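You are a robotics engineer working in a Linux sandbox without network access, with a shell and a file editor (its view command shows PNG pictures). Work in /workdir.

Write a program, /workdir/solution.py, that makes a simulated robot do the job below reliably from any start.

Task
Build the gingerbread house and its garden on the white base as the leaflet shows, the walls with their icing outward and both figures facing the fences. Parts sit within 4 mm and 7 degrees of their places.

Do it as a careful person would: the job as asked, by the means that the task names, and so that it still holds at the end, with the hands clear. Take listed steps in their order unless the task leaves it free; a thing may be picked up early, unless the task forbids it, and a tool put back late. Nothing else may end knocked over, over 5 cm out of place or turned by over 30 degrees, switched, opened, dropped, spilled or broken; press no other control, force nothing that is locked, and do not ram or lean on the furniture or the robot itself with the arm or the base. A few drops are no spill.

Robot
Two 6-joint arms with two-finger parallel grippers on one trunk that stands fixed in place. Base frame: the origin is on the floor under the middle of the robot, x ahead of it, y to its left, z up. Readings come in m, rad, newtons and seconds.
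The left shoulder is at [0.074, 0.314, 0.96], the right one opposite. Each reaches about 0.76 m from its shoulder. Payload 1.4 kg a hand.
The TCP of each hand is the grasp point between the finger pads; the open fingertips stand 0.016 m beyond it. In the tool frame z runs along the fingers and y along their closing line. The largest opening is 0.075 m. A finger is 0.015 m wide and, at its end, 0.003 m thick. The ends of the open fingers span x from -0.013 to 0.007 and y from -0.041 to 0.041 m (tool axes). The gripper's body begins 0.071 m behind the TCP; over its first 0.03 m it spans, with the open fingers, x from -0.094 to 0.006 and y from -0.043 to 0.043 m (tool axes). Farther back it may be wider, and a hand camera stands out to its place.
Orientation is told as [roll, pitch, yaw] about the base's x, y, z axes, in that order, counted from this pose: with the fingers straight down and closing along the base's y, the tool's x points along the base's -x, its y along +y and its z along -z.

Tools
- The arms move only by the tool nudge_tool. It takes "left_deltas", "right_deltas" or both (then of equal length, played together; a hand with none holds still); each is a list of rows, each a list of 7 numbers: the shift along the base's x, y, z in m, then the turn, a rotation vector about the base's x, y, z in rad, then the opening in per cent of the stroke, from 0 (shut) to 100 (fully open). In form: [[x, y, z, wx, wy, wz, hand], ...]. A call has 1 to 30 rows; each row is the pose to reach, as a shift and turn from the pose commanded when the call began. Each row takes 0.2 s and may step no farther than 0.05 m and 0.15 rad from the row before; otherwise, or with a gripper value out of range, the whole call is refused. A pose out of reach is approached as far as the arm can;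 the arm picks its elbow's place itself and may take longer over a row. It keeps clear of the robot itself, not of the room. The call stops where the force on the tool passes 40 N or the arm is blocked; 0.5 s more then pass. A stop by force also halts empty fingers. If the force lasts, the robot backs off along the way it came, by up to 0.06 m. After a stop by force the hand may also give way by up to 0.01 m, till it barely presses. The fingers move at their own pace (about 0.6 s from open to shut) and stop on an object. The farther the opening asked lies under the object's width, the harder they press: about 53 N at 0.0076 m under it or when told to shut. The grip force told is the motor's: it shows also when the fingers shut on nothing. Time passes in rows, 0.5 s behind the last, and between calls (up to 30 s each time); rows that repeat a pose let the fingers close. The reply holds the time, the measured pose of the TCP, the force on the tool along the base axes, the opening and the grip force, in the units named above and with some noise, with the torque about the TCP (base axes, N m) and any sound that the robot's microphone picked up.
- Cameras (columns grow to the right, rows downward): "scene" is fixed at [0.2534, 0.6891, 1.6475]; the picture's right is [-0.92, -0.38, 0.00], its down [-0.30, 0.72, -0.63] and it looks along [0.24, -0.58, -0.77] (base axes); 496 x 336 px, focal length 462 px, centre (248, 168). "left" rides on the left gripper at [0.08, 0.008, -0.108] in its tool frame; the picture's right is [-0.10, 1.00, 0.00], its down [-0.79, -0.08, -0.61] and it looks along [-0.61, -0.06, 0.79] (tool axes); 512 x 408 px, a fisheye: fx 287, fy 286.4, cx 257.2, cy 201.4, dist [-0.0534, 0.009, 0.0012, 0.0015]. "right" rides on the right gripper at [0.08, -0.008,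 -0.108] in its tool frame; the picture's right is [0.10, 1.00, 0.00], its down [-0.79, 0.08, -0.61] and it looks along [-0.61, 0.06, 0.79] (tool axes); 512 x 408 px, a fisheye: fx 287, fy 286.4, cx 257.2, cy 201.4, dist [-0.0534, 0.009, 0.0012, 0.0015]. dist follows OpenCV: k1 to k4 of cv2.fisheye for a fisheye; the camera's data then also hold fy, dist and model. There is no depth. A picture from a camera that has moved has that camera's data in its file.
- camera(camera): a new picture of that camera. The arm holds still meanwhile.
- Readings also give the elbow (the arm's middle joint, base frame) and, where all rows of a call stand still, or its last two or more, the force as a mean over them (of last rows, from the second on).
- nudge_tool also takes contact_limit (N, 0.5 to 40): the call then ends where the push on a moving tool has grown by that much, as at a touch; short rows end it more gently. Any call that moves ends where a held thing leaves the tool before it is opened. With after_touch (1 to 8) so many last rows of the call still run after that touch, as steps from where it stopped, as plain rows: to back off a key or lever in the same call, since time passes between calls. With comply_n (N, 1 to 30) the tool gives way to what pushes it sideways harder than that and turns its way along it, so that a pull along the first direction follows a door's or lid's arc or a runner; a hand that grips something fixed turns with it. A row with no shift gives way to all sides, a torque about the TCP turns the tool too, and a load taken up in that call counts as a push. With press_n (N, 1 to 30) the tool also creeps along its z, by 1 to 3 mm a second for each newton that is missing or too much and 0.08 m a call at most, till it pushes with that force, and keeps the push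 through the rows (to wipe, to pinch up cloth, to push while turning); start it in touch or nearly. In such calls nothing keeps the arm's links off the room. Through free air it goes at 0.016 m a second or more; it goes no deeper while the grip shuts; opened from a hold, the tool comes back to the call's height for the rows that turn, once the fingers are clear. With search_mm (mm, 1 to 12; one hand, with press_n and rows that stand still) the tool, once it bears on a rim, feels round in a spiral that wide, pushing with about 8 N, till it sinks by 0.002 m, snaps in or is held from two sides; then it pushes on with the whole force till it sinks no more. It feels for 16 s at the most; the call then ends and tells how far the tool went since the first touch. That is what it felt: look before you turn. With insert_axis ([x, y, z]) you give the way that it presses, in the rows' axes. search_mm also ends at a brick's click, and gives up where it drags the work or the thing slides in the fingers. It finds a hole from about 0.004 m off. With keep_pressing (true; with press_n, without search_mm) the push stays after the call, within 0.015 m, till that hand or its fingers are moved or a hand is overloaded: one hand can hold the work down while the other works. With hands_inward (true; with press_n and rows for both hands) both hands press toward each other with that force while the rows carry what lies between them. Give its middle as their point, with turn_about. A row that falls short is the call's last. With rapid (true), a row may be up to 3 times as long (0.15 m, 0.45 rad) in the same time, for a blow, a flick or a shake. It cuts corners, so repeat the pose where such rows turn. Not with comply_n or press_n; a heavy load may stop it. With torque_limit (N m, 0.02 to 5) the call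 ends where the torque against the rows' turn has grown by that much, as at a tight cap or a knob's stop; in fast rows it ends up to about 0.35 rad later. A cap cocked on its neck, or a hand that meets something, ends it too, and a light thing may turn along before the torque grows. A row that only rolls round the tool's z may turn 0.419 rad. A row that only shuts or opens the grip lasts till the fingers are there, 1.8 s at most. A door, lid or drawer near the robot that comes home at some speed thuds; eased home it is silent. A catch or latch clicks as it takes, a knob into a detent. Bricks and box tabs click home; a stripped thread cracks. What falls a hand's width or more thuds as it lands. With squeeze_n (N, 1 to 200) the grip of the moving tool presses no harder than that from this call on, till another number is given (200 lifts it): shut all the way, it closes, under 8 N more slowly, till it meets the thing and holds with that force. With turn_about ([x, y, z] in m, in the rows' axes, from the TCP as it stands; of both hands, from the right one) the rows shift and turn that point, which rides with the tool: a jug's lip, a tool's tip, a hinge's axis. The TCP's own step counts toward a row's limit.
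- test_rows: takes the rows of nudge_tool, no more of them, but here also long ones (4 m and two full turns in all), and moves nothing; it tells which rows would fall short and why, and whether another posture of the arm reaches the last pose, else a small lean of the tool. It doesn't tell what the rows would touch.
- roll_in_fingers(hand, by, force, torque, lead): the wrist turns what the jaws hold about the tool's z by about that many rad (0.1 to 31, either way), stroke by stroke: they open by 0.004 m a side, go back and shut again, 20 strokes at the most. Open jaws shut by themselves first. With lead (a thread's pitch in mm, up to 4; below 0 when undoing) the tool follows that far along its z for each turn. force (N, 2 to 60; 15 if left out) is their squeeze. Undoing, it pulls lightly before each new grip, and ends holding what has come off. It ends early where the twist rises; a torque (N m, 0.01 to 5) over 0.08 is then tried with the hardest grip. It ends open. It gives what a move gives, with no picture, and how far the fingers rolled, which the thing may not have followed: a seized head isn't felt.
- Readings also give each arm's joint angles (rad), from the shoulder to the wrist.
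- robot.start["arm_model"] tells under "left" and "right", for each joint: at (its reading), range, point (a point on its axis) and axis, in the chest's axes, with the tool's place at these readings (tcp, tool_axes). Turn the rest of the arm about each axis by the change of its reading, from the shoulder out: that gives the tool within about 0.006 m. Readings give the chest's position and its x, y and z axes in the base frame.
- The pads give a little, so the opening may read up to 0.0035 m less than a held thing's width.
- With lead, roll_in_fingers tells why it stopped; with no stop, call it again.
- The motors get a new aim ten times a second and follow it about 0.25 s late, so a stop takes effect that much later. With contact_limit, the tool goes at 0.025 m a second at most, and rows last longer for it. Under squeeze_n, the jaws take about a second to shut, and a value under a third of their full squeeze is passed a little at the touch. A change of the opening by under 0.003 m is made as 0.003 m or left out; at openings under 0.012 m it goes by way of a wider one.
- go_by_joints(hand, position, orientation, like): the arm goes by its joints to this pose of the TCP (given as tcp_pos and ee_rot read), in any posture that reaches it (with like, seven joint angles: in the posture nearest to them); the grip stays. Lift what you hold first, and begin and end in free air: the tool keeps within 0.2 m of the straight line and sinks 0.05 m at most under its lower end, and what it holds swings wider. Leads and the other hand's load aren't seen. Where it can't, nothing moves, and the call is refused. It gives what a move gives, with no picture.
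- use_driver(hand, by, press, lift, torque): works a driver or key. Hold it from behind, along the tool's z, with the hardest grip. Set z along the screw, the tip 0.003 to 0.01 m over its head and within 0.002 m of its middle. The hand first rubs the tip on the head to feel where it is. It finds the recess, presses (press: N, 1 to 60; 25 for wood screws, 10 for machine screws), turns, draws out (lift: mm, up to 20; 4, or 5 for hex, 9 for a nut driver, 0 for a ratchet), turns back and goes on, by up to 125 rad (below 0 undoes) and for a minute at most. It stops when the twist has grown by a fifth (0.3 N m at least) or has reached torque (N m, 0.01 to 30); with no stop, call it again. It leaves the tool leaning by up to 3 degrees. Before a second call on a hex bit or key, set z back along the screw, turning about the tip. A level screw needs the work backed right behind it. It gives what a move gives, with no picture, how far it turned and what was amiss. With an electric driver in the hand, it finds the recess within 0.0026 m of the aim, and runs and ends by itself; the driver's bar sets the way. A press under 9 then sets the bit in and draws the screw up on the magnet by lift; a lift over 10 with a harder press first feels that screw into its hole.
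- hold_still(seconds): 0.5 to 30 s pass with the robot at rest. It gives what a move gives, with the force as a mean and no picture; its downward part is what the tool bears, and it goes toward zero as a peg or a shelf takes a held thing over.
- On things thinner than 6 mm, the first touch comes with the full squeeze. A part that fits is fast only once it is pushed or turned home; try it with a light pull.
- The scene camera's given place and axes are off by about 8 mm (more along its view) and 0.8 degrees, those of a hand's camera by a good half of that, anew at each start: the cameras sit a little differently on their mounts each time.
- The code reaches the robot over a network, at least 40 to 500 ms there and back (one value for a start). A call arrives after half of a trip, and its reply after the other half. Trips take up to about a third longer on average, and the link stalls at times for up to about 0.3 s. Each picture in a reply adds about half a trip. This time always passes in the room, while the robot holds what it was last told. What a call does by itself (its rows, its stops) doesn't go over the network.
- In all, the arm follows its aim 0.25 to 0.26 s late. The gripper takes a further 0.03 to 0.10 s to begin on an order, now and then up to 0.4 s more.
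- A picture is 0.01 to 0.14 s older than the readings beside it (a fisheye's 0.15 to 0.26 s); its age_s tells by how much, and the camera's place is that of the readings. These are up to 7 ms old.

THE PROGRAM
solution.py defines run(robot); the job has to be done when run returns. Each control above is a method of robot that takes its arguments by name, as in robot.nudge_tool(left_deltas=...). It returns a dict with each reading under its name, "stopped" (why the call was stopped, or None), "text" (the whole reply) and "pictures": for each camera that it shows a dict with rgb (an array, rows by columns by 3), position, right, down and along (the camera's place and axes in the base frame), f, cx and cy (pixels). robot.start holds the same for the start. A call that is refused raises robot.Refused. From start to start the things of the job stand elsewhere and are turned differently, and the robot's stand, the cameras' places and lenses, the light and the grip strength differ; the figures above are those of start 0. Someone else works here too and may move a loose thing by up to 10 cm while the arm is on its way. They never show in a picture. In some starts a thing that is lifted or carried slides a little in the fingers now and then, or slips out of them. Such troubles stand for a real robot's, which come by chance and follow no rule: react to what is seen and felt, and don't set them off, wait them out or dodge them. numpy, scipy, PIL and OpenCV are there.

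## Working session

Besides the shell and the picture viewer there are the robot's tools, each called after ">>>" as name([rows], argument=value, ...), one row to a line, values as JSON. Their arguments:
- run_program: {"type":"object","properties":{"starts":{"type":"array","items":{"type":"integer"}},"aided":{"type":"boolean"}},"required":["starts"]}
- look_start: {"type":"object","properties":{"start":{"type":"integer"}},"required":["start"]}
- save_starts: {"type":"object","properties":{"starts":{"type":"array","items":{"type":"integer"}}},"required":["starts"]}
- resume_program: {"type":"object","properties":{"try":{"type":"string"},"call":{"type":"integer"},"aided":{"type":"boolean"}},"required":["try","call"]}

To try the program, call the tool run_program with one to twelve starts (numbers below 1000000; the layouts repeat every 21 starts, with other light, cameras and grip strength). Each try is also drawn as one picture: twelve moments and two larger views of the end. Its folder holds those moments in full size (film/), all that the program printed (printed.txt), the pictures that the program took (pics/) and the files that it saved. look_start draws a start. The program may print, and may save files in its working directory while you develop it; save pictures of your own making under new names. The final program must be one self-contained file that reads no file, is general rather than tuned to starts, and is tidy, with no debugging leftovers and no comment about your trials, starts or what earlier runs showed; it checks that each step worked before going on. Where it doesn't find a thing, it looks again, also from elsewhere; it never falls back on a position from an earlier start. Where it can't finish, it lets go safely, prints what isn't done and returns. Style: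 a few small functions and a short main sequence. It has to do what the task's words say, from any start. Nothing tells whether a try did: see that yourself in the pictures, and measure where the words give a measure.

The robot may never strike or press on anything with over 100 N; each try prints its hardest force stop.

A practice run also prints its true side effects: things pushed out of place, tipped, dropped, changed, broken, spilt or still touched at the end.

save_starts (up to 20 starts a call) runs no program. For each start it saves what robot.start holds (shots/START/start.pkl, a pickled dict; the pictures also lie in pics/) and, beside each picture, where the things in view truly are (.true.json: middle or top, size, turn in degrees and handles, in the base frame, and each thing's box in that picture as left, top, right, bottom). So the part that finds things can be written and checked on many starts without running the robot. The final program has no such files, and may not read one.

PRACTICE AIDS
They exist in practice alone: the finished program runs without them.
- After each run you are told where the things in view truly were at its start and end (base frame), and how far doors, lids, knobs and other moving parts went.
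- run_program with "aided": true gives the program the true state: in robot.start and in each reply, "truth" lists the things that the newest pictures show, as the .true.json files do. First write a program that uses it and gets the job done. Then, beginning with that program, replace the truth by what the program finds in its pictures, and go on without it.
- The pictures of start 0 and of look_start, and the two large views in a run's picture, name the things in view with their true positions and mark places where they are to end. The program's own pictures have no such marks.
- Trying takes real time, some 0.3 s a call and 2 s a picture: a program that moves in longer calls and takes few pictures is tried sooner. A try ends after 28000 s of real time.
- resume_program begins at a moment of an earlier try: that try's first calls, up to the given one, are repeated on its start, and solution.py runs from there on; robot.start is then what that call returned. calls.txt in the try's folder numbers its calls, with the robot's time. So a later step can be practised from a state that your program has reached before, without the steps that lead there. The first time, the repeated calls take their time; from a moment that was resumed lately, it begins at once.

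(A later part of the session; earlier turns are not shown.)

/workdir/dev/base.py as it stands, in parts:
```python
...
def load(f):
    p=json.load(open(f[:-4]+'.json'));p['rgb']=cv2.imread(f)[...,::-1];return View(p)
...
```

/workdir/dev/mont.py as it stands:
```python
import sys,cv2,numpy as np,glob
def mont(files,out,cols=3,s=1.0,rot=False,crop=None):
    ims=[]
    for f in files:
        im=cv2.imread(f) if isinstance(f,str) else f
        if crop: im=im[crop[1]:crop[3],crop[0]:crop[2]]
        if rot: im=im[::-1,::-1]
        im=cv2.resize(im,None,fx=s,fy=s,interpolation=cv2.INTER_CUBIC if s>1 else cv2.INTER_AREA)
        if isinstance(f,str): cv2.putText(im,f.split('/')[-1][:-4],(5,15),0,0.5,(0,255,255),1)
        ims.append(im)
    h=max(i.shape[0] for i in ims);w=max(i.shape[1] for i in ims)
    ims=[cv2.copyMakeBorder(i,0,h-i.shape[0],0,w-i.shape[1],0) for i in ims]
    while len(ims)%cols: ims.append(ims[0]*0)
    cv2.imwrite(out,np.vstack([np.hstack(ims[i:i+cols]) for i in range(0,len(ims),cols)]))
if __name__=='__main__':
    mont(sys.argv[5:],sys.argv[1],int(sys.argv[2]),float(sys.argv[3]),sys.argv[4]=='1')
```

```bash
cd /workdir && cat dev/harness.py dev/m1.py dev/mk.sh dev/show.py dev/base.py tmp/e.py; ls runs | tail -30; ls start0 start0/pics
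```

```text
# dev harness: appended to the sources; logs, checkpoints, overlays
import pickle,time,sys,os,traceback,json
np.set_printoptions(precision=1,suppress=True,linewidth=220)
class Spy:
    def __init__(s,robot,n=0): s.robot=robot;s.start=robot.start;s.Refused=robot.Refused;s.n=n;s.truth={};s.log=[]
    def __getattr__(s,k):
        f=getattr(s.robot,k)
        def g(**kw):
            s.n+=1;r=f(**kw)
            if k=='camera': s.truth=r.get('truth')
            else: s.log.append((s.n,kw,{a:b for a,b in r.items() if a not in('pictures','truth')}))
            if r.get('stopped'): say('STOPPED',r['stopped'])
            return r
        return g
OUT=None;SPY=None;T0=time.time()
def say(*a):
    print('[%d]'%SPY.n,*a,file=OUT,flush=True)
def six(t): return '%s %s'%(t[:3,3]*1e3,rotvec(t)/DEG)
def note(tag,t=None): say(' ',tag,six(t) if t is not None else '')
def truth(name,near):
    tr=SPY.truth;tr=tr.get('things',tr) if isinstance(tr,dict) else tr
    c=[t for t in tr or [] if name in t['name']]
    return min(c,key=lambda t:np.linalg.norm(np.array(t['centre'])-near)) if c else None
def strip(scene):
    for a in scene.arms: a.robot=None;a.reply={k:v for k,v in a.reply.items() if k not in('pictures','truth')}
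class Pk(pickle.Pickler):
    def persistent_id(s,o):
        if isinstance(o,type) and o.__name__ in('Arm','Scene','Seat','Body','View','Face') and globals().get(o.__name__) is o: return 'c'+o.__name__
        if isinstance(o,Spy): return 'spy'
        if isinstance(o,list):
            for k,v in dict(SHAPES,board=BOARD,base=BASE).items():
                if o is v: return 'f'+k
class Un(pickle.Unpickler):
    def persistent_load(s,p): return SPY if p=='spy' else globals()[p[1:]] if p[0]=='c' else dict(SHAPES,board=BOARD,base=BASE)[p[1:]]
def checkpoint(scene,tag):
    for a in scene.arms: a.reply={k:v for k,v in a.reply.items() if k not in('pictures','truth')}
    with open('ck_%d.pkl'%SPY.n,'wb') as f: Pk(f).dump(scene)
    say('CHECKPOINT',tag,'real %.0f cpu %.0f clock %.0f'%(time.time()-T0,time.process_time(),max(a.reply['clock'] for a in scene.arms)))
def restore(f):
    scene=Un(open(f,'rb')).load()
    for b in scene.parts+[scene.board,scene.base]: b.points=outline_points(b.faces)
    return scene
SHOTS=[]
_fit=fit
def fit(views,bodies,masks,freedoms,reaches=(14,4)):
    r=_fit(views,bodies,masks,freedoms,reaches)
    for v in views:
        if not hasattr(v,'n'): v.n=SPY.n
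        SHOTS.append((v.n,v.pose.copy(),[(b.name,b.pose.copy()) for b in bodies+masks],[m.pose.copy() for m in v.masks],{b.name:a for b,a in r[1].items() if b.name in('base','board')}))
    return r
def begin(robot,n=0):
    global OUT,SPY
    OUT=open('out.txt','w');SPY=Spy(robot,n);return SPY
def finish():
    pickle.dump((SHOTS,SPY.log),open('log.pkl','wb'));say('END real %.0f cpu %.0f'%(time.time()-T0,time.process_time()))
def desc(l):
    g=l.grip;return '%s c%.1f tilt%3d cam%s lean %d/%d open %d/%d to %s'%(l.arm.name[0],l.cost,np.degrees(np.arccos(-g[2,2])),'dn' if g[2,0]<0 else 'up',round(l.source.lean/DEG),round(l.target.lean/DEG),l.source.opening/MM,l.target.opening/MM,(l.target.seat.place[:2,3]*1e3).round())
def desc(l):
    g=l.grip;return '%s c%.1f tilt%3d cam%s lean %d/%d open %d/%d to %s'%(l.arm.name[0],l.cost,np.degrees(np.arccos(-g[2,2])),'dn' if g[2,0]<0 else 'up',round(l.source.lean/DEG),round(l.target.lean/DEG),l.source.opening/MM,l.target.opening/MM,(l.target.seat.place[:2,3]*1e3).round())
def run(robot):
    robot=begin(robot)
    try:
        S=Scene(robot)
        for arm in S.arms: arm.follow([inverse(pose((0.24, 0.5 * arm.side, 0.99)) @ FINGERS_DOWN, arm.side)[0]])
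        S.find_kit();note('kit',S.board.pose)
        S.busy=S.arms[0]
        for arm in S.arms[::-1]:
            S.calibrate(arm);say(arm.name,arm.errors*1e3,'slop',six(inv(arm.tool)@inv(arm.slop)@arm.tool))
        checkpoint(S,'calibrated')
        def B(x,y,yaw=0,way=()): return Seat(S.base,spot(x,y,10,yaw),12,8,way)
        for i,goals in [(1,[B(84.5,0,180)]),(0,[B(-14.5,0)])]:
            p=S.parts[i];stops=[B(-14.5,0,a) for a in(0,180)]+[Seat(S.board,spot(20,245,0,a),10,10) for a in(0,180)]
            while p.seat not in goals:
                l=plan(S,p,goals,stops);say(p.name,desc(l))
                pick(S,p,l);say('opening',l.arm.opening);note('hold',l.grip@l.arm.hold);checkpoint(S,'picked')
                put(S,p,l);checkpoint(S,'put')
    except Exception: say(traceback.format_exc())
    finally: finish()
#!/bin/bash
# usage: dev/mk.sh main.py  -> solution.py = sources + harness + main
cd /workdir; (echo "import os; os.environ['OMP_NUM_THREADS']=os.environ['OPENBLAS_NUM_THREADS']='1'"; cat src/p*.py; echo; echo 'cv2.setNumThreads(1)'; cat dev/harness.py "$1") > solution.py; python3 -c "import ast;ast.parse(open('/workdir/solution.py').read())"
# usage: show.py run scale cols n1 n2 ...   (n with suffix r = raw, no overlay); crops round the middle if scale>1.5
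exec(open('/workdir/dev/base.py').read())
run=sys.argv[1];run=run if '/' in run else glob.glob('/workdir/runs/'+run.replace('_','_start'))[0];s=float(sys.argv[2]);cols=int(sys.argv[3])
SH,LOG=pickle.load(open(run+'/log.pkl','rb'));FACES=dict(SHAPES,board=BOARD,base=BASE)
calls=[int(l.split()[0]) for l in open(run+'/calls.txt') if l.strip().endswith('camera')]
pics=sorted([f for f in glob.glob(run+'/pics/*.png') if not os.path.basename(f).startswith('000')],key=lambda f:int(os.path.basename(f).split('_')[0]))
files=dict(zip(calls[::-1],pics[::-1]))
ims=[]
for a in sys.argv[4:]:
    n=int(a.rstrip('r'));v=load(files[n]);sh=[x for x in SH if x[0]==n]
    B=[]
    if sh and not a.endswith('r'):
        _,v.pose,bs,hs,ag=sh[-1];B=[Body(k,FACES[k],p) for k,p in bs if k in FACES]+[Body('h',f,p) for f,p in zip([PALM]+FINGERS,hs)]
    im=overlay(v,B,s,gain=min(2,0.75/np.percentile(v.rgb,80)))
    if s>1.5: h,w=im.shape[:2];im=np.ascontiguousarray(im[int(h*.22):int(h*.9),int(w*.24):int(w*.76)])
    cv2.putText(im,a,(5,18),0,0.6,(0,255,255),2);ims.append(im)
mont(ims,'/workdir/tmp/m.png',cols)
import sys,pickle,json,glob,os,time
for f in [os.path.basename(f)[:-3] for f in sorted(glob.glob('/workdir/src/p*.py'))]: exec(compile(open(f'/workdir/src/{f}.py').read().replace('        self.colour = np.array(colour, np.float32)','        self.colour = np.array(colour, np.float32);self.corners=[corners,*holes]'),f,'exec'))
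sys.path.insert(0,'/workdir/dev')
from mont import mont
np.set_printoptions(precision=1,suppress=True,linewidth=200)
def toolof(r,n): return pose(r[n+'_tcp_pos'],Rotation.from_euler('xyz',r[n+'_ee_rot']).as_rotvec())@FINGERS_DOWN
ORG={0:(.61,.05),1:(.51,-.1),2:(.46,-.1),3:(.56,-.05),4:(.56,-.05),5:(.61,0),6:(.46,-.05),7:(.46,-.05),8:(.56,0),9:(.61,-.1),10:(.56,-.05),11:(.46,0),12:(.56,-.05),13:(.61,.05),14:(.51,0),15:(.51,.1),16:(.61,0),17:(.56,0),18:(.51,-.05),19:(.51,-.1)}
MOUNT={'left':pose(np.array([79.9,7.7,-106.75])*MM,np.array([-496.7,-547.4,1601.8])*MM),'right':pose(np.array([79.9,-7.2,-106.7])*MM,np.array([-533.8,-483.7,1415.2])*MM)}
def load(f):
    p=json.load(open(f[:-4]+'.json'));p['rgb']=cv2.imread(f)[...,::-1];return View(p)
def kit(start):
    K=pose((*ORG[start%21],0.752))
    return [Body('board',BOARD,K),Body('base',BASE,K)]+[Body(k,SHAPES[k],K@pose((x*MM,y*MM,0))) for k,x,y in RACKED]
def overlay(view,bodies,s=2,rot=True,gain=1.0):
    c,d,o=render(view,bodies)
    im=cv2.resize(np.clip(view.rgb*180*gain,0,255).astype(np.uint8),None,fx=s,fy=s,interpolation=cv2.INTER_CUBIC)
    c=cv2.resize(c,im.shape[1::-1],interpolation=cv2.INTER_NEAREST)
    e=np.zeros(im.shape[:2],bool);e[:,:-1]|=abs(np.diff(c,axis=1)).sum(2)>0.03;e[:-1]|=abs(np.diff(c,axis=0)).sum(2)>0.03
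    im[e]=im[e]*0.4+np.array((0,255,255))*0.6
    im=im[...,::-1]
    return np.ascontiguousarray(im[::-1,::-1] if rot and view.dist is not None else im)
def rect(view,o,a,b,ra,rb,res,step=10):
    A,B=np.meshgrid(np.arange(ra[0],ra[1],res),np.arange(rb[0],rb[1],res))
    P=np.array(o)+(A[...,None]*np.array(a)+B[...,None]*np.array(b))*MM
    uv=view.project(P.reshape(-1,3)).reshape(*A.shape,2).astype(np.float32)
    im=np.clip(cv2.remap(view.rgb*180,uv[...,0],uv[...,1],cv2.INTER_CUBIC),0,255).astype(np.uint8)[...,::-1].copy();ov=im.copy()
    for v in np.arange(np.ceil(ra[0]/step)*step,ra[1],step):
        x=int(round((v-ra[0])/res));cv2.line(ov,(x,0),(x,im.shape[0]),(255,255,0),1);cv2.putText(im,'%d'%v,(x+2,12),0,0.38,(255,255,255),1)
    for v in np.arange(np.ceil(rb[0]/step)*step,rb[1],step):
        y=int(round((v-rb[0])/res));cv2.line(ov,(0,y),(im.shape[1],y),(255,255,0),1);cv2.putText(im,'%d'%v,(2,y-2),0,0.38,(255,255,255),1)
    return cv2.addWeighted(im,0.75,ov,0.25,0)
def scatter(x,y,c=None,size=(300,220),title=''):
    im=np.full((size[1],size[0],3),255,np.uint8);x=np.array(x,float);y=np.array(y,float)
    x0,x1,y0,y1=x.min(),x.max()+1e-9,y.min(),y.max()+1e-9
    for i in range(len(x)):
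        cv2.circle(im,(int(15+(x[i]-x0)/(x1-x0)*(size[0]-30)),int(size[1]-20-(y[i]-y0)/(y1-y0)*(size[1]-40))),3,(0,0,255) if c is not None and c[i]>0 else (255,0,0),-1)
    cv2.putText(im,'%s y %.1f..%.1f'%(title,y0,y1),(4,12),0,0.42,(0,0,0),1);cv2.putText(im,'x %.2f..%.2f'%(x0,x1),(4,size[1]-4),0,0.42,(0,0,0),1);cv2.rectangle(im,(0,0),(size[0]-1,size[1]-1),(0,0,0))
    return im
exec(open('/workdir/dev/base.py').read())
class Rb: start=pickle.load(open('shots/0/start.pkl','rb'))
print({k:len(g.tools) for k,g in GRIPS.items()},len(HAND_SKIN),len(FINGER_SKINS[0]))
def desc(l):
    g=l.grip;return '%s c%.1f tilt%3d cam%s lean %d/%d open %d/%d to %s'%(l.arm.name[0],l.cost,np.degrees(np.arccos(-g[2,2])),'dn' if g[2,0]<0 else 'up',round(l.source.lean/DEG),round(l.target.lean/DEG),l.source.opening/MM,l.target.opening/MM,(l.target.seat.place[:2,3]*1e3).round())
for o in [(0.46,-.1),(.51,.1),(.56,-.05),(.61,-.1),(.61,.05)]:
    S=Scene(Rb);K=pose((*o,0.752));S.board.pose=S.base.pose=K
    for p in S.parts:p.pose=p.seat.pose
    def B(x,y,yaw=0,way=()): return Seat(S.base,spot(x,y,10,yaw),12,8,way)
    def W(s): return [B(35,44.5*s,-90*s,[spot(-20,0,60,28*t),spot(12,0,18,28*t),spot(2,0,18,0)]) for t in(1,-1)]
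    P=S.parts;print(o)
    for i,goals in [(1,[B(84.5,0,180)]),(0,[B(-14.5,0)]),(2,W(1)),(3,W(-1)),(8,[B(40,-114),B(40,-114,180)]),(9,[B(40,-114,a,[spot(0,0,95)]) for a in(90,-90)]),(5,[B(0,112)]),(4,[B(-45,-114)]),(10,[B(-85,120)]),(6,[B(-90,52),B(-90,52,180)]),(7,[B(-90,-52),B(-90,-52,180)])]:
        p=P[i];t=time.time()
        stops={'gable':[B(-14.5,0,a) for a in(0,180)]+[Seat(S.board,spot(20,245,0,a),10,10) for a in(0,180)],'wall':W(1)*(i==3 and 0)+[Seat(S.board,spot(-90,245,0,a),10,10) for a in(0,180)],'figure':[B(-90,52*s,a) for a in(0,180) for s in(1,-1)]}.get(p.name,[])
        try:
            for _ in range(3):
                l=plan(S,p,goals,stops);p.seat=l.target.seat;p.pose=p.seat.pose;print('  ',p.name,desc(l),'%.1fs'%(time.time()-t))
                if p.seat in goals:break
        except Trouble as e: print('  ',e);p.seat=goals[0];p.pose=p.seat.pose
002_start1
003_start11
004_start11
005_start11
006_start11
007_start11
007_start3
008_start3
009_start14
009_start3
010_start14
010_start3
011_start3
012_start14
012_start3
013_start11
013_start14
013_start3
014_start11
015_start11
016_start11
017_start11
018_start11
018_start6
018_start7
start0:
pics

start0/pics:
000_left.json
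000_left.png
000_right.json
000_right.png
000_scene.json
000_scene.png
```

View /workdir/start0/pics/000_scene.png

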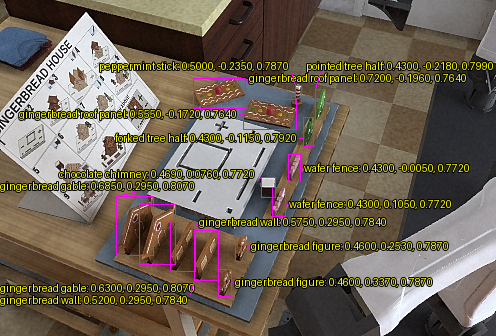

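```bash
cd /workdir && ls -t tmp | head -80; ls runs/018_start6 runs/018_start6/pics | head -40; cat runs/013_start11/out.txt; cat shots/0/*scene.true.json | head -c 2500
```

```text
j.py
k.py
m.png
e.py
h.py
g.py
r11.pkl
f.py
d.py
c.py
cal.pkl
a.py
b.py
m2.png
F.pkl
q.py
rel.py
truth.txt
all.png
s0.png
runs/018_start6:
R.pkl
calls.txt
film
film.png
log.pkl
out.txt
pics
printed.txt
solution.py

runs/018_start6/pics:
000_left.json
000_left.png
000_right.json
000_right.png
000_scene.json
000_scene.png
[6]   kit [461.4   0.5 752. ] [0.  0.  0.5]
[17] right [ -3.5  -2.1   0.5  -8.5  -0.2   5.6   1.2  -2.8   1.8 -27.5  -0.8  19.8   2.    7.   -1.7   0.8  -1.3   2.2  -2.1   2.3] slop [ 0.1 -0.6 -0.2] [-0.  -0.   0.1]
[27] left [ -4.9  -5.2   3.5   0.6  -5.1   4.6   0.5   2.7   3.3 -35.2  29.1 -17.7   3.7   3.    4.4  -4.5   0.6   6.   -5.1  -3.5] slop [ 0.2 -0.1  0.2] [-0.  0. -0.]
[27] CHECKPOINT calibrated real 98 cpu 8 clock 86
[27] gable l c3.6 tilt 29 camup lean 0/0 open 25/25 to [84.  0.]
[35] opening 0.0029
[35]   hold [-0.   1.   0.7] [-0.2 -0.  -0. ]
[35] CHECKPOINT picked real 121 cpu 9 clock 106
[39]   hover [ 3.1 -2.3 14.6] [-0.2 -0.7 -0. ]
[40]   seen [ 1.7 -6.1 14.4] [-0.6 -0.4  0.3]
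[41]   hover [ 0.1 -0.8 14.3] [-0.2 -0.3  0.3]
[42]   seen [ 1.2 -1.2 13.3] [-0.4 -0.3  0.3]
[43]   hover [ 1.1 -2.3 13.2] [-0.2 -0.3 -0.3]
[44]   seen [ 1.2 -4.  12.8] [-0.2 -0.1 -0.1]
[45]   hover [-0.8  2.1 21.7] [ 0.2  0.3 -0. ]
[46]   seen [-1.3  0.4 22.2] [-0.1  0.5  0.1]
[47]   down [ 1.1 -0.1 -3.3] [-0.1 -0.3  0.1]
[48]   seen [ 0.5 -1.4 -3.1] [-0.1 -0.2  0.3]
[51]   placed 0.56 [ 0.8  0.3 -0.1] [-0.1  1.5 -0. ]
[51] CHECKPOINT put real 183 cpu 13 clock 140
[51] gable l c3.0 tilt 20 camdn lean 0/0 open 25/25 to [-14.   0.]
[61] opening 0.0023
[61]   hold [ 0.  -0.7 -1.5] [-0.1 -0.  -0. ]
[61] CHECKPOINT picked real 216 cpu 15 clock 172
[64]   hover [-3.2  4.3 12.6] [ 0.6  1.  -0. ]
[65]   seen [-3.6  2.3 12.6] [-0.2  1.  -0.1]
[66]   hover [-0.6 -0.7 15.9] [-0.  -0.1  0. ]
[67]   seen [-1.3 -1.  15.8] [-0.4  0.1 -0.1]
[68]   hover [ 0.5  0.5 17.5] [ 0.1 -0.1  0.1]
[69]   seen [-0.8  0.9 16.8] [ 0.1  0.1 -0.1]
[70]   down [-1.9 -0.1 10.1] [ 0. -0. -0.]
[71]   hover [-2.1 -0.5 13.3] [ 0.1  0.4 -0.2]
[72]   seen [-2.4  0.2 13. ] [ 0.4  0.4 -0.2]
[73]   hover [ 1.8  0.4 18.6] [-0.1 -0.3 -0. ]
[74]   seen [ 1.5  1.1 18.5] [-0.  -0.2  0.1]
[75]   down [ 0.3  3.5 10. ] [0.3 0.  0.7]
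[76]   hover [ 0.7  0.1 19.4] [-0.   0.   0.4]
[77]   seen [-1.1  0.3 18.9] [0.2 0.2 0.1]
[78]   down [-2.1  1.3  8. ] [0.2 0.1 0.4]
[79]   hover [ 0.5  0.9 15.7] [-0.1 -0.1 -0.2]
[80]   seen [-0.   0.6 15.8] [-0.1  0.  -0.2]
[81]   down [-1.2  0.3  7.3] [0.1 0.2 0.2]
[82]   hover [ 0.3 -1.5 18.5] [-0.1 -0.  -0.1]
[83]   seen [-0.7 -0.7 18.4] [ 0.1  0.2 -0.2]
[84]   down [-2.5  1.5  6.9] [0.5 0.4 0.2]
[84] Traceback (most recent call last):
  File "solution.py", line 1070, in run
    put(S,p,l);checkpoint(S,'put')
    ~~~^^^^^^^
  File "solution.py", line 984, in put
    raise Trouble(f'the {part.name} does not go into its slot')
<run_path>.Trouble: the gable does not go into its slot

[84] END real 307 cpu 20cat: 'shots/0/*scene.true.json': No such file or directory
```

```bash
cd /workdir && ls shots/0 shots/0/pics; python3 -c "
import json,glob
f=glob.glob('shots/0/**/*scene*.true.json',recursive=True)[0]
d=json.load(open(f))
print(json.dumps(d)[:3500])"; ls pics runs/001* runs/002_start1/pics | head -60; cat tmp/truth.txt | head -30
```

```text
shots/0:
pics
start.pkl

shots/0/pics:
000_left.json
000_left.png
000_left.true.json
000_right.json
000_right.png
000_right.true.json
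000_scene.json
000_scene.png
000_scene.true.json
{"time_s": 0.0, "things": [{"name": "gingerbread gable", "centre": [0.685, 0.295, 0.807], "size": [0.143, 0.007, 0.11], "yaw": -90.0, "tilt": 0, "foot_top_z": [0.752, 0.862], "box": [116, 196, 153, 255]}, {"name": "gingerbread wall", "centre": [0.575, 0.295, 0.784], "size": [0.091, 0.007, 0.064], "yaw": -90.0, "tilt": 0, "foot_top_z": [0.752, 0.816], "box": [170, 221, 195, 271]}, {"name": "gingerbread roof panel", "centre": [0.555, -0.172, 0.764], "size": [0.076, 0.13, 0.024], "yaw": 96.0, "tilt": 0, "foot_top_z": [0.752, 0.776], "box": [243, 99, 296, 129]}, {"name": "gingerbread figure", "centre": [0.46, 0.337, 0.787], "size": [0.05, 0.007, 0.07], "yaw": -90.0, "tilt": 0, "foot_top_z": [0.752, 0.822], "box": [218, 269, 231, 296]}, {"name": "wafer fence", "centre": [0.43, 0.105, 0.772], "size": [0.066, 0.007, 0.04], "yaw": -90.0, "tilt": 0, "foot_top_z": [0.752, 0.792], "box": [272, 187, 285, 216]}, {"name": "gingerbread gable", "centre": [0.63, 0.295, 0.807], "size": [0.143, 0.007, 0.11], "yaw": -90.0, "tilt": 0, "foot_top_z": [0.752, 0.862], "box": [139, 204, 175, 264]}, {"name": "gingerbread wall", "centre": [0.52, 0.295, 0.784], "size": [0.091, 0.007, 0.064], "yaw": -90.0, "tilt": 0, "foot_top_z": [0.752, 0.816], "box": [194, 230, 218, 280]}, {"name": "gingerbread roof panel", "centre": [0.72, -0.196, 0.764], "size": [0.076, 0.13, 0.024], "yaw": -44.0, "tilt": 0, "foot_top_z": [0.752, 0.776], "box": [193, 78, 245, 108]}, {"name": "gingerbread figure", "centre": [0.46, 0.253, 0.787], "size": [0.05, 0.007, 0.07], "yaw": -90.0, "tilt": 0, "foot_top_z": [0.752, 0.822], "box": [235, 235, 247, 261]}, {"name": "wafer fence", "centre": [0.43, -0.005, 0.772], "size": [0.066, 0.007, 0.04], "yaw": -90.0, "tilt": 0, "foot_top_z":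 [0.752, 0.792], "box": [288, 154, 300, 181]}, {"name": "chocolate chimney", "centre": [0.469, 0.076, 0.772], "size": [0.03, 0.026, 0.04], "yaw": 18.0, "tilt": 0, "foot_top_z": [0.752, 0.792], "box": [261, 177, 275, 197]}, {"name": "forked tree half", "centre": [0.43, -0.115, 0.792], "size": [0.066, 0.007, 0.08], "yaw": -90.0, "tilt": 0, "foot_top_z": [0.752, 0.832], "box": [303, 117, 313, 146]}, {"name": "pointed tree half", "centre": [0.43, -0.218, 0.799], "size": [0.066, 0.007, 0.094], "yaw": -90.0, "tilt": 0, "foot_top_z": [0.752, 0.846], "box": [315, 89, 325, 119]}, {"name": "peppermint stick", "centre": [0.5, -0.235, 0.787], "size": [0.012, 0.012, 0.07], "yaw": -90.0, "tilt": 0, "foot_top_z": [0.752, 0.822], "box": [295, 85, 301, 103]}]}
pics:

runs/002_start1/pics:
000_left.json
000_left.png
000_right.json
000_right.png
000_scene.json
000_scene.png
--- 0 [0.2199, 0.5072, 0.9741] [0.2928, -0.4111, 0.9727] [-0.0001, 0.0001, 0.9599] [0.2534 0.6891 1.6475] 461.6 287.0 287.0
   chocolate chimney [0.469, 0.076, 0.772] [0.03, 0.026, 0.04] 18.0 0 {}
   forked tree half [0.43, -0.115, 0.792] [0.066, 0.007, 0.08] -90.0 0 {}
   gingerbread figure [0.46, 0.253, 0.787] [0.05, 0.007, 0.07] -90.0 0 {}
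   gingerbread figure [0.46, 0.337, 0.787] [0.05, 0.007, 0.07] -90.0 0 {}
   gingerbread gable [0.63, 0.295, 0.807] [0.143, 0.007, 0.11] -90.0 0 {}
   gingerbread gable [0.685, 0.295, 0.807] [0.143, 0.007, 0.11] -90.0 0 {}
   gingerbread roof panel [0.555, -0.172, 0.764] [0.076, 0.13, 0.024] 96.0 0 {}
   gingerbread roof panel [0.72, -0.196, 0.764] [0.076, 0.13, 0.024] -44.0 0 {}
   gingerbread wall [0.52, 0.295, 0.784] [0.091, 0.007, 0.064] -90.0 0 {}
   gingerbread wall [0.575, 0.295, 0.784] [0.091, 0.007, 0.064] -90.0 0 {}
   peppermint stick [0.5, -0.235, 0.787] [0.012, 0.012, 0.07] -90.0 0 {}
   pointed tree half [0.43, -0.218, 0.799] [0.066, 0.007, 0.094] -90.0 0 {}
   wafer fence [0.43, -0.005, 0.772] [0.066, 0.007, 0.04] -90.0 0 {}
   wafer fence [0.43, 0.105, 0.772] [0.066, 0.007, 0.04] -90.0 0 {}
--- 1 [0.3128, 0.1182, 0.9762] [0.3459, -0.196, 0.9757] [-0.0001, -0.0002, 0.9601] [0.2291 0.6039 1.4008] 445.0 287.0 287.0
   chocolate chimney [0.295, -0.412, 0.772] [0.03, 0.026, 0.04] -88.0 0 {}
   forked tree half [0.33, -0.265, 0.792] [0.066, 0.007, 0.08] -90.0 0 {}
   gingerbread figure [0.36, 0.103, 0.787] [0.05, 0.007, 0.07] -90.0 0 {}
   gingerbread figure [0.36, 0.187, 0.787] [0.05, 0.007, 0.07] -90.0 0 {}
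   gingerbread gable [0.53, 0.145, 0.807] [0.143, 0.007, 0.11] -90.0 0 {}
   gingerbread gable [0.585, 0.145, 0.807] [0.143, 0.007, 0.11] -90.0 0 {}
   gingerbread roof panel [0.487, -0.348, 0.764] [0.076, 0.13, 0.024] 0.0 0 {}
   gingerbread roof panel [0.621, -0.34, 0.764] [0.076, 0.13, 0.024] 116.0 0 {}
   gingerbread wall [0.42, 0.145, 0.784] [0.091, 0.007, 0.064] -90.0 0 {}
   gingerbread wall [0.475, 0.145, 0.784] [0.091, 0.007, 0.064] -90.0 0 {}
   grooved house base [0.51, -0.1, 0.763] [0.3, 0.22, 0.022] -90.0 0 {}
   pastry board [0.47, -0.1, 0.754] [0.66, 0.36, 0.028] -90.0 0 {}
   peppermint stick [0.4, -0.385, 0.787] [0.012, 0.012, 0.07] -90.0 0 {}
   pointed tree half [0.33, -0.368, 0.799] [0.066, 0.007, 0.094] -90.0 0 {}ls: cannot access 'runs/001*': No such file or directory
```

```bash
cd /workdir && for d in runs/*; do echo $d $(ls $d/pics/*.png | wc -l); done; ls -la tmp/*.png
```

```text
runs/002_start1 3
runs/003_start11 18
runs/004_start11 9
runs/005_start11 12
runs/006_start11 28
runs/007_start11 20
runs/007_start3 20
runs/008_start3 22
runs/009_start14 4
runs/009_start3 4
runs/010_start14 5
runs/010_start3 10
runs/011_start3 3
runs/012_start14 43
runs/012_start3 43
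runs/013_start11 31
runs/013_start14 27
runs/013_start3 14
runs/014_start11 8
runs/015_start11 2
runs/016_start11 5
runs/017_start11 5
runs/018_start11 3
runs/018_start6 3
runs/018_start7 3
-rw-r--r-- 1 agent agent 6073052 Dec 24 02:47 tmp/all.png
-rw-r--r-- 1 agent agent 1857278 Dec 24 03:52 tmp/m.png
-rw-r--r-- 1 agent agent 2291177 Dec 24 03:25 tmp/m2.png
-rw-r--r-- 1 agent agent 2078497 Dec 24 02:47 tmp/s0.png
```

```bash
cd /workdir && python3 -c "
import cv2,glob,numpy as np,sys
sys.path.insert(0,'dev')
from mont import mont
fs=sorted(glob.glob('runs/003_start11/pics/*.png'))
ims=[]
for f in fs:
    im=cv2.imread(f);im=cv2.resize(im,(320,255));cv2.putText(im,f.split('/')[-1],(3,15),0,0.5,(0,255,255),1);ims.append(im)
mont(ims,'tmp/m.png',5)"
```

```text
(no output)
```

View /workdir/tmp/m.png

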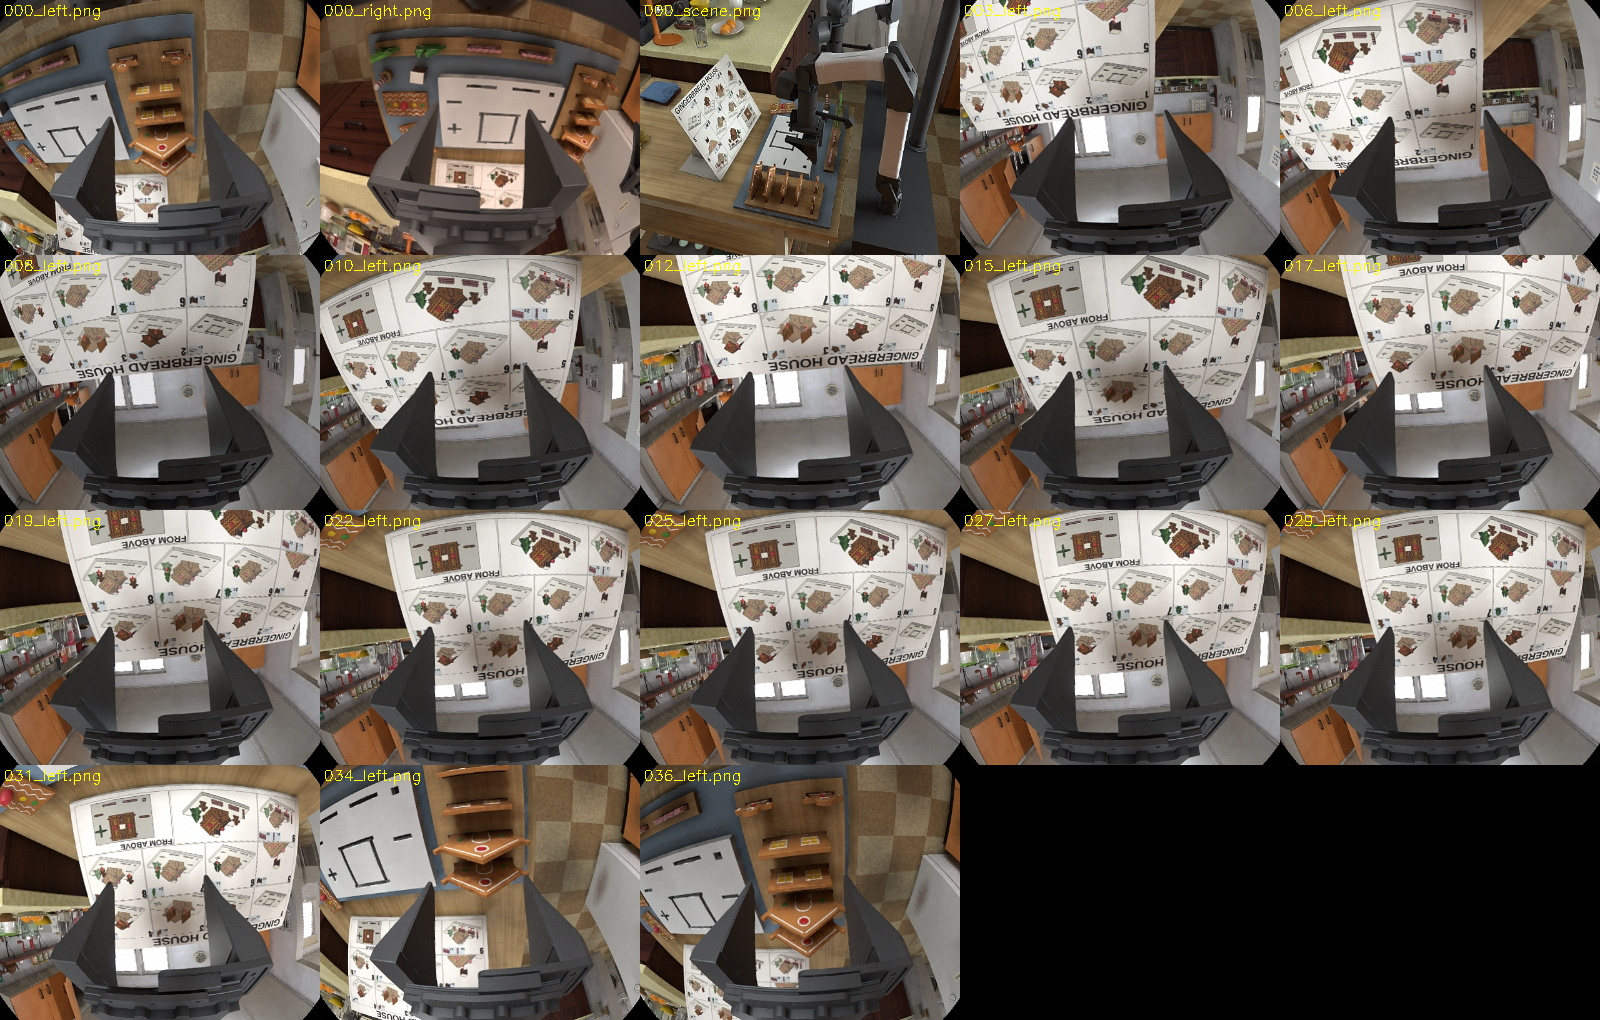

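```bash
cd /workdir && python3 -c "
import cv2,glob,numpy as np,sys
sys.path.insert(0,'dev')
from mont import mont
ims=[]
for n,(y0,y1,x0,x1) in (('012',(0,200,70,500)),('025',(0,220,90,500))):
    im=cv2.imread('runs/003_start11/pics/%s_left.png'%n)[y0:y1,x0:x1][::-1,::-1];ims.append(cv2.resize(im,None,fx=3.3,fy=3.3,interpolation=cv2.INTER_CUBIC))
mont(ims,'tmp/m.png',1)"
```

```text
(no output)
```

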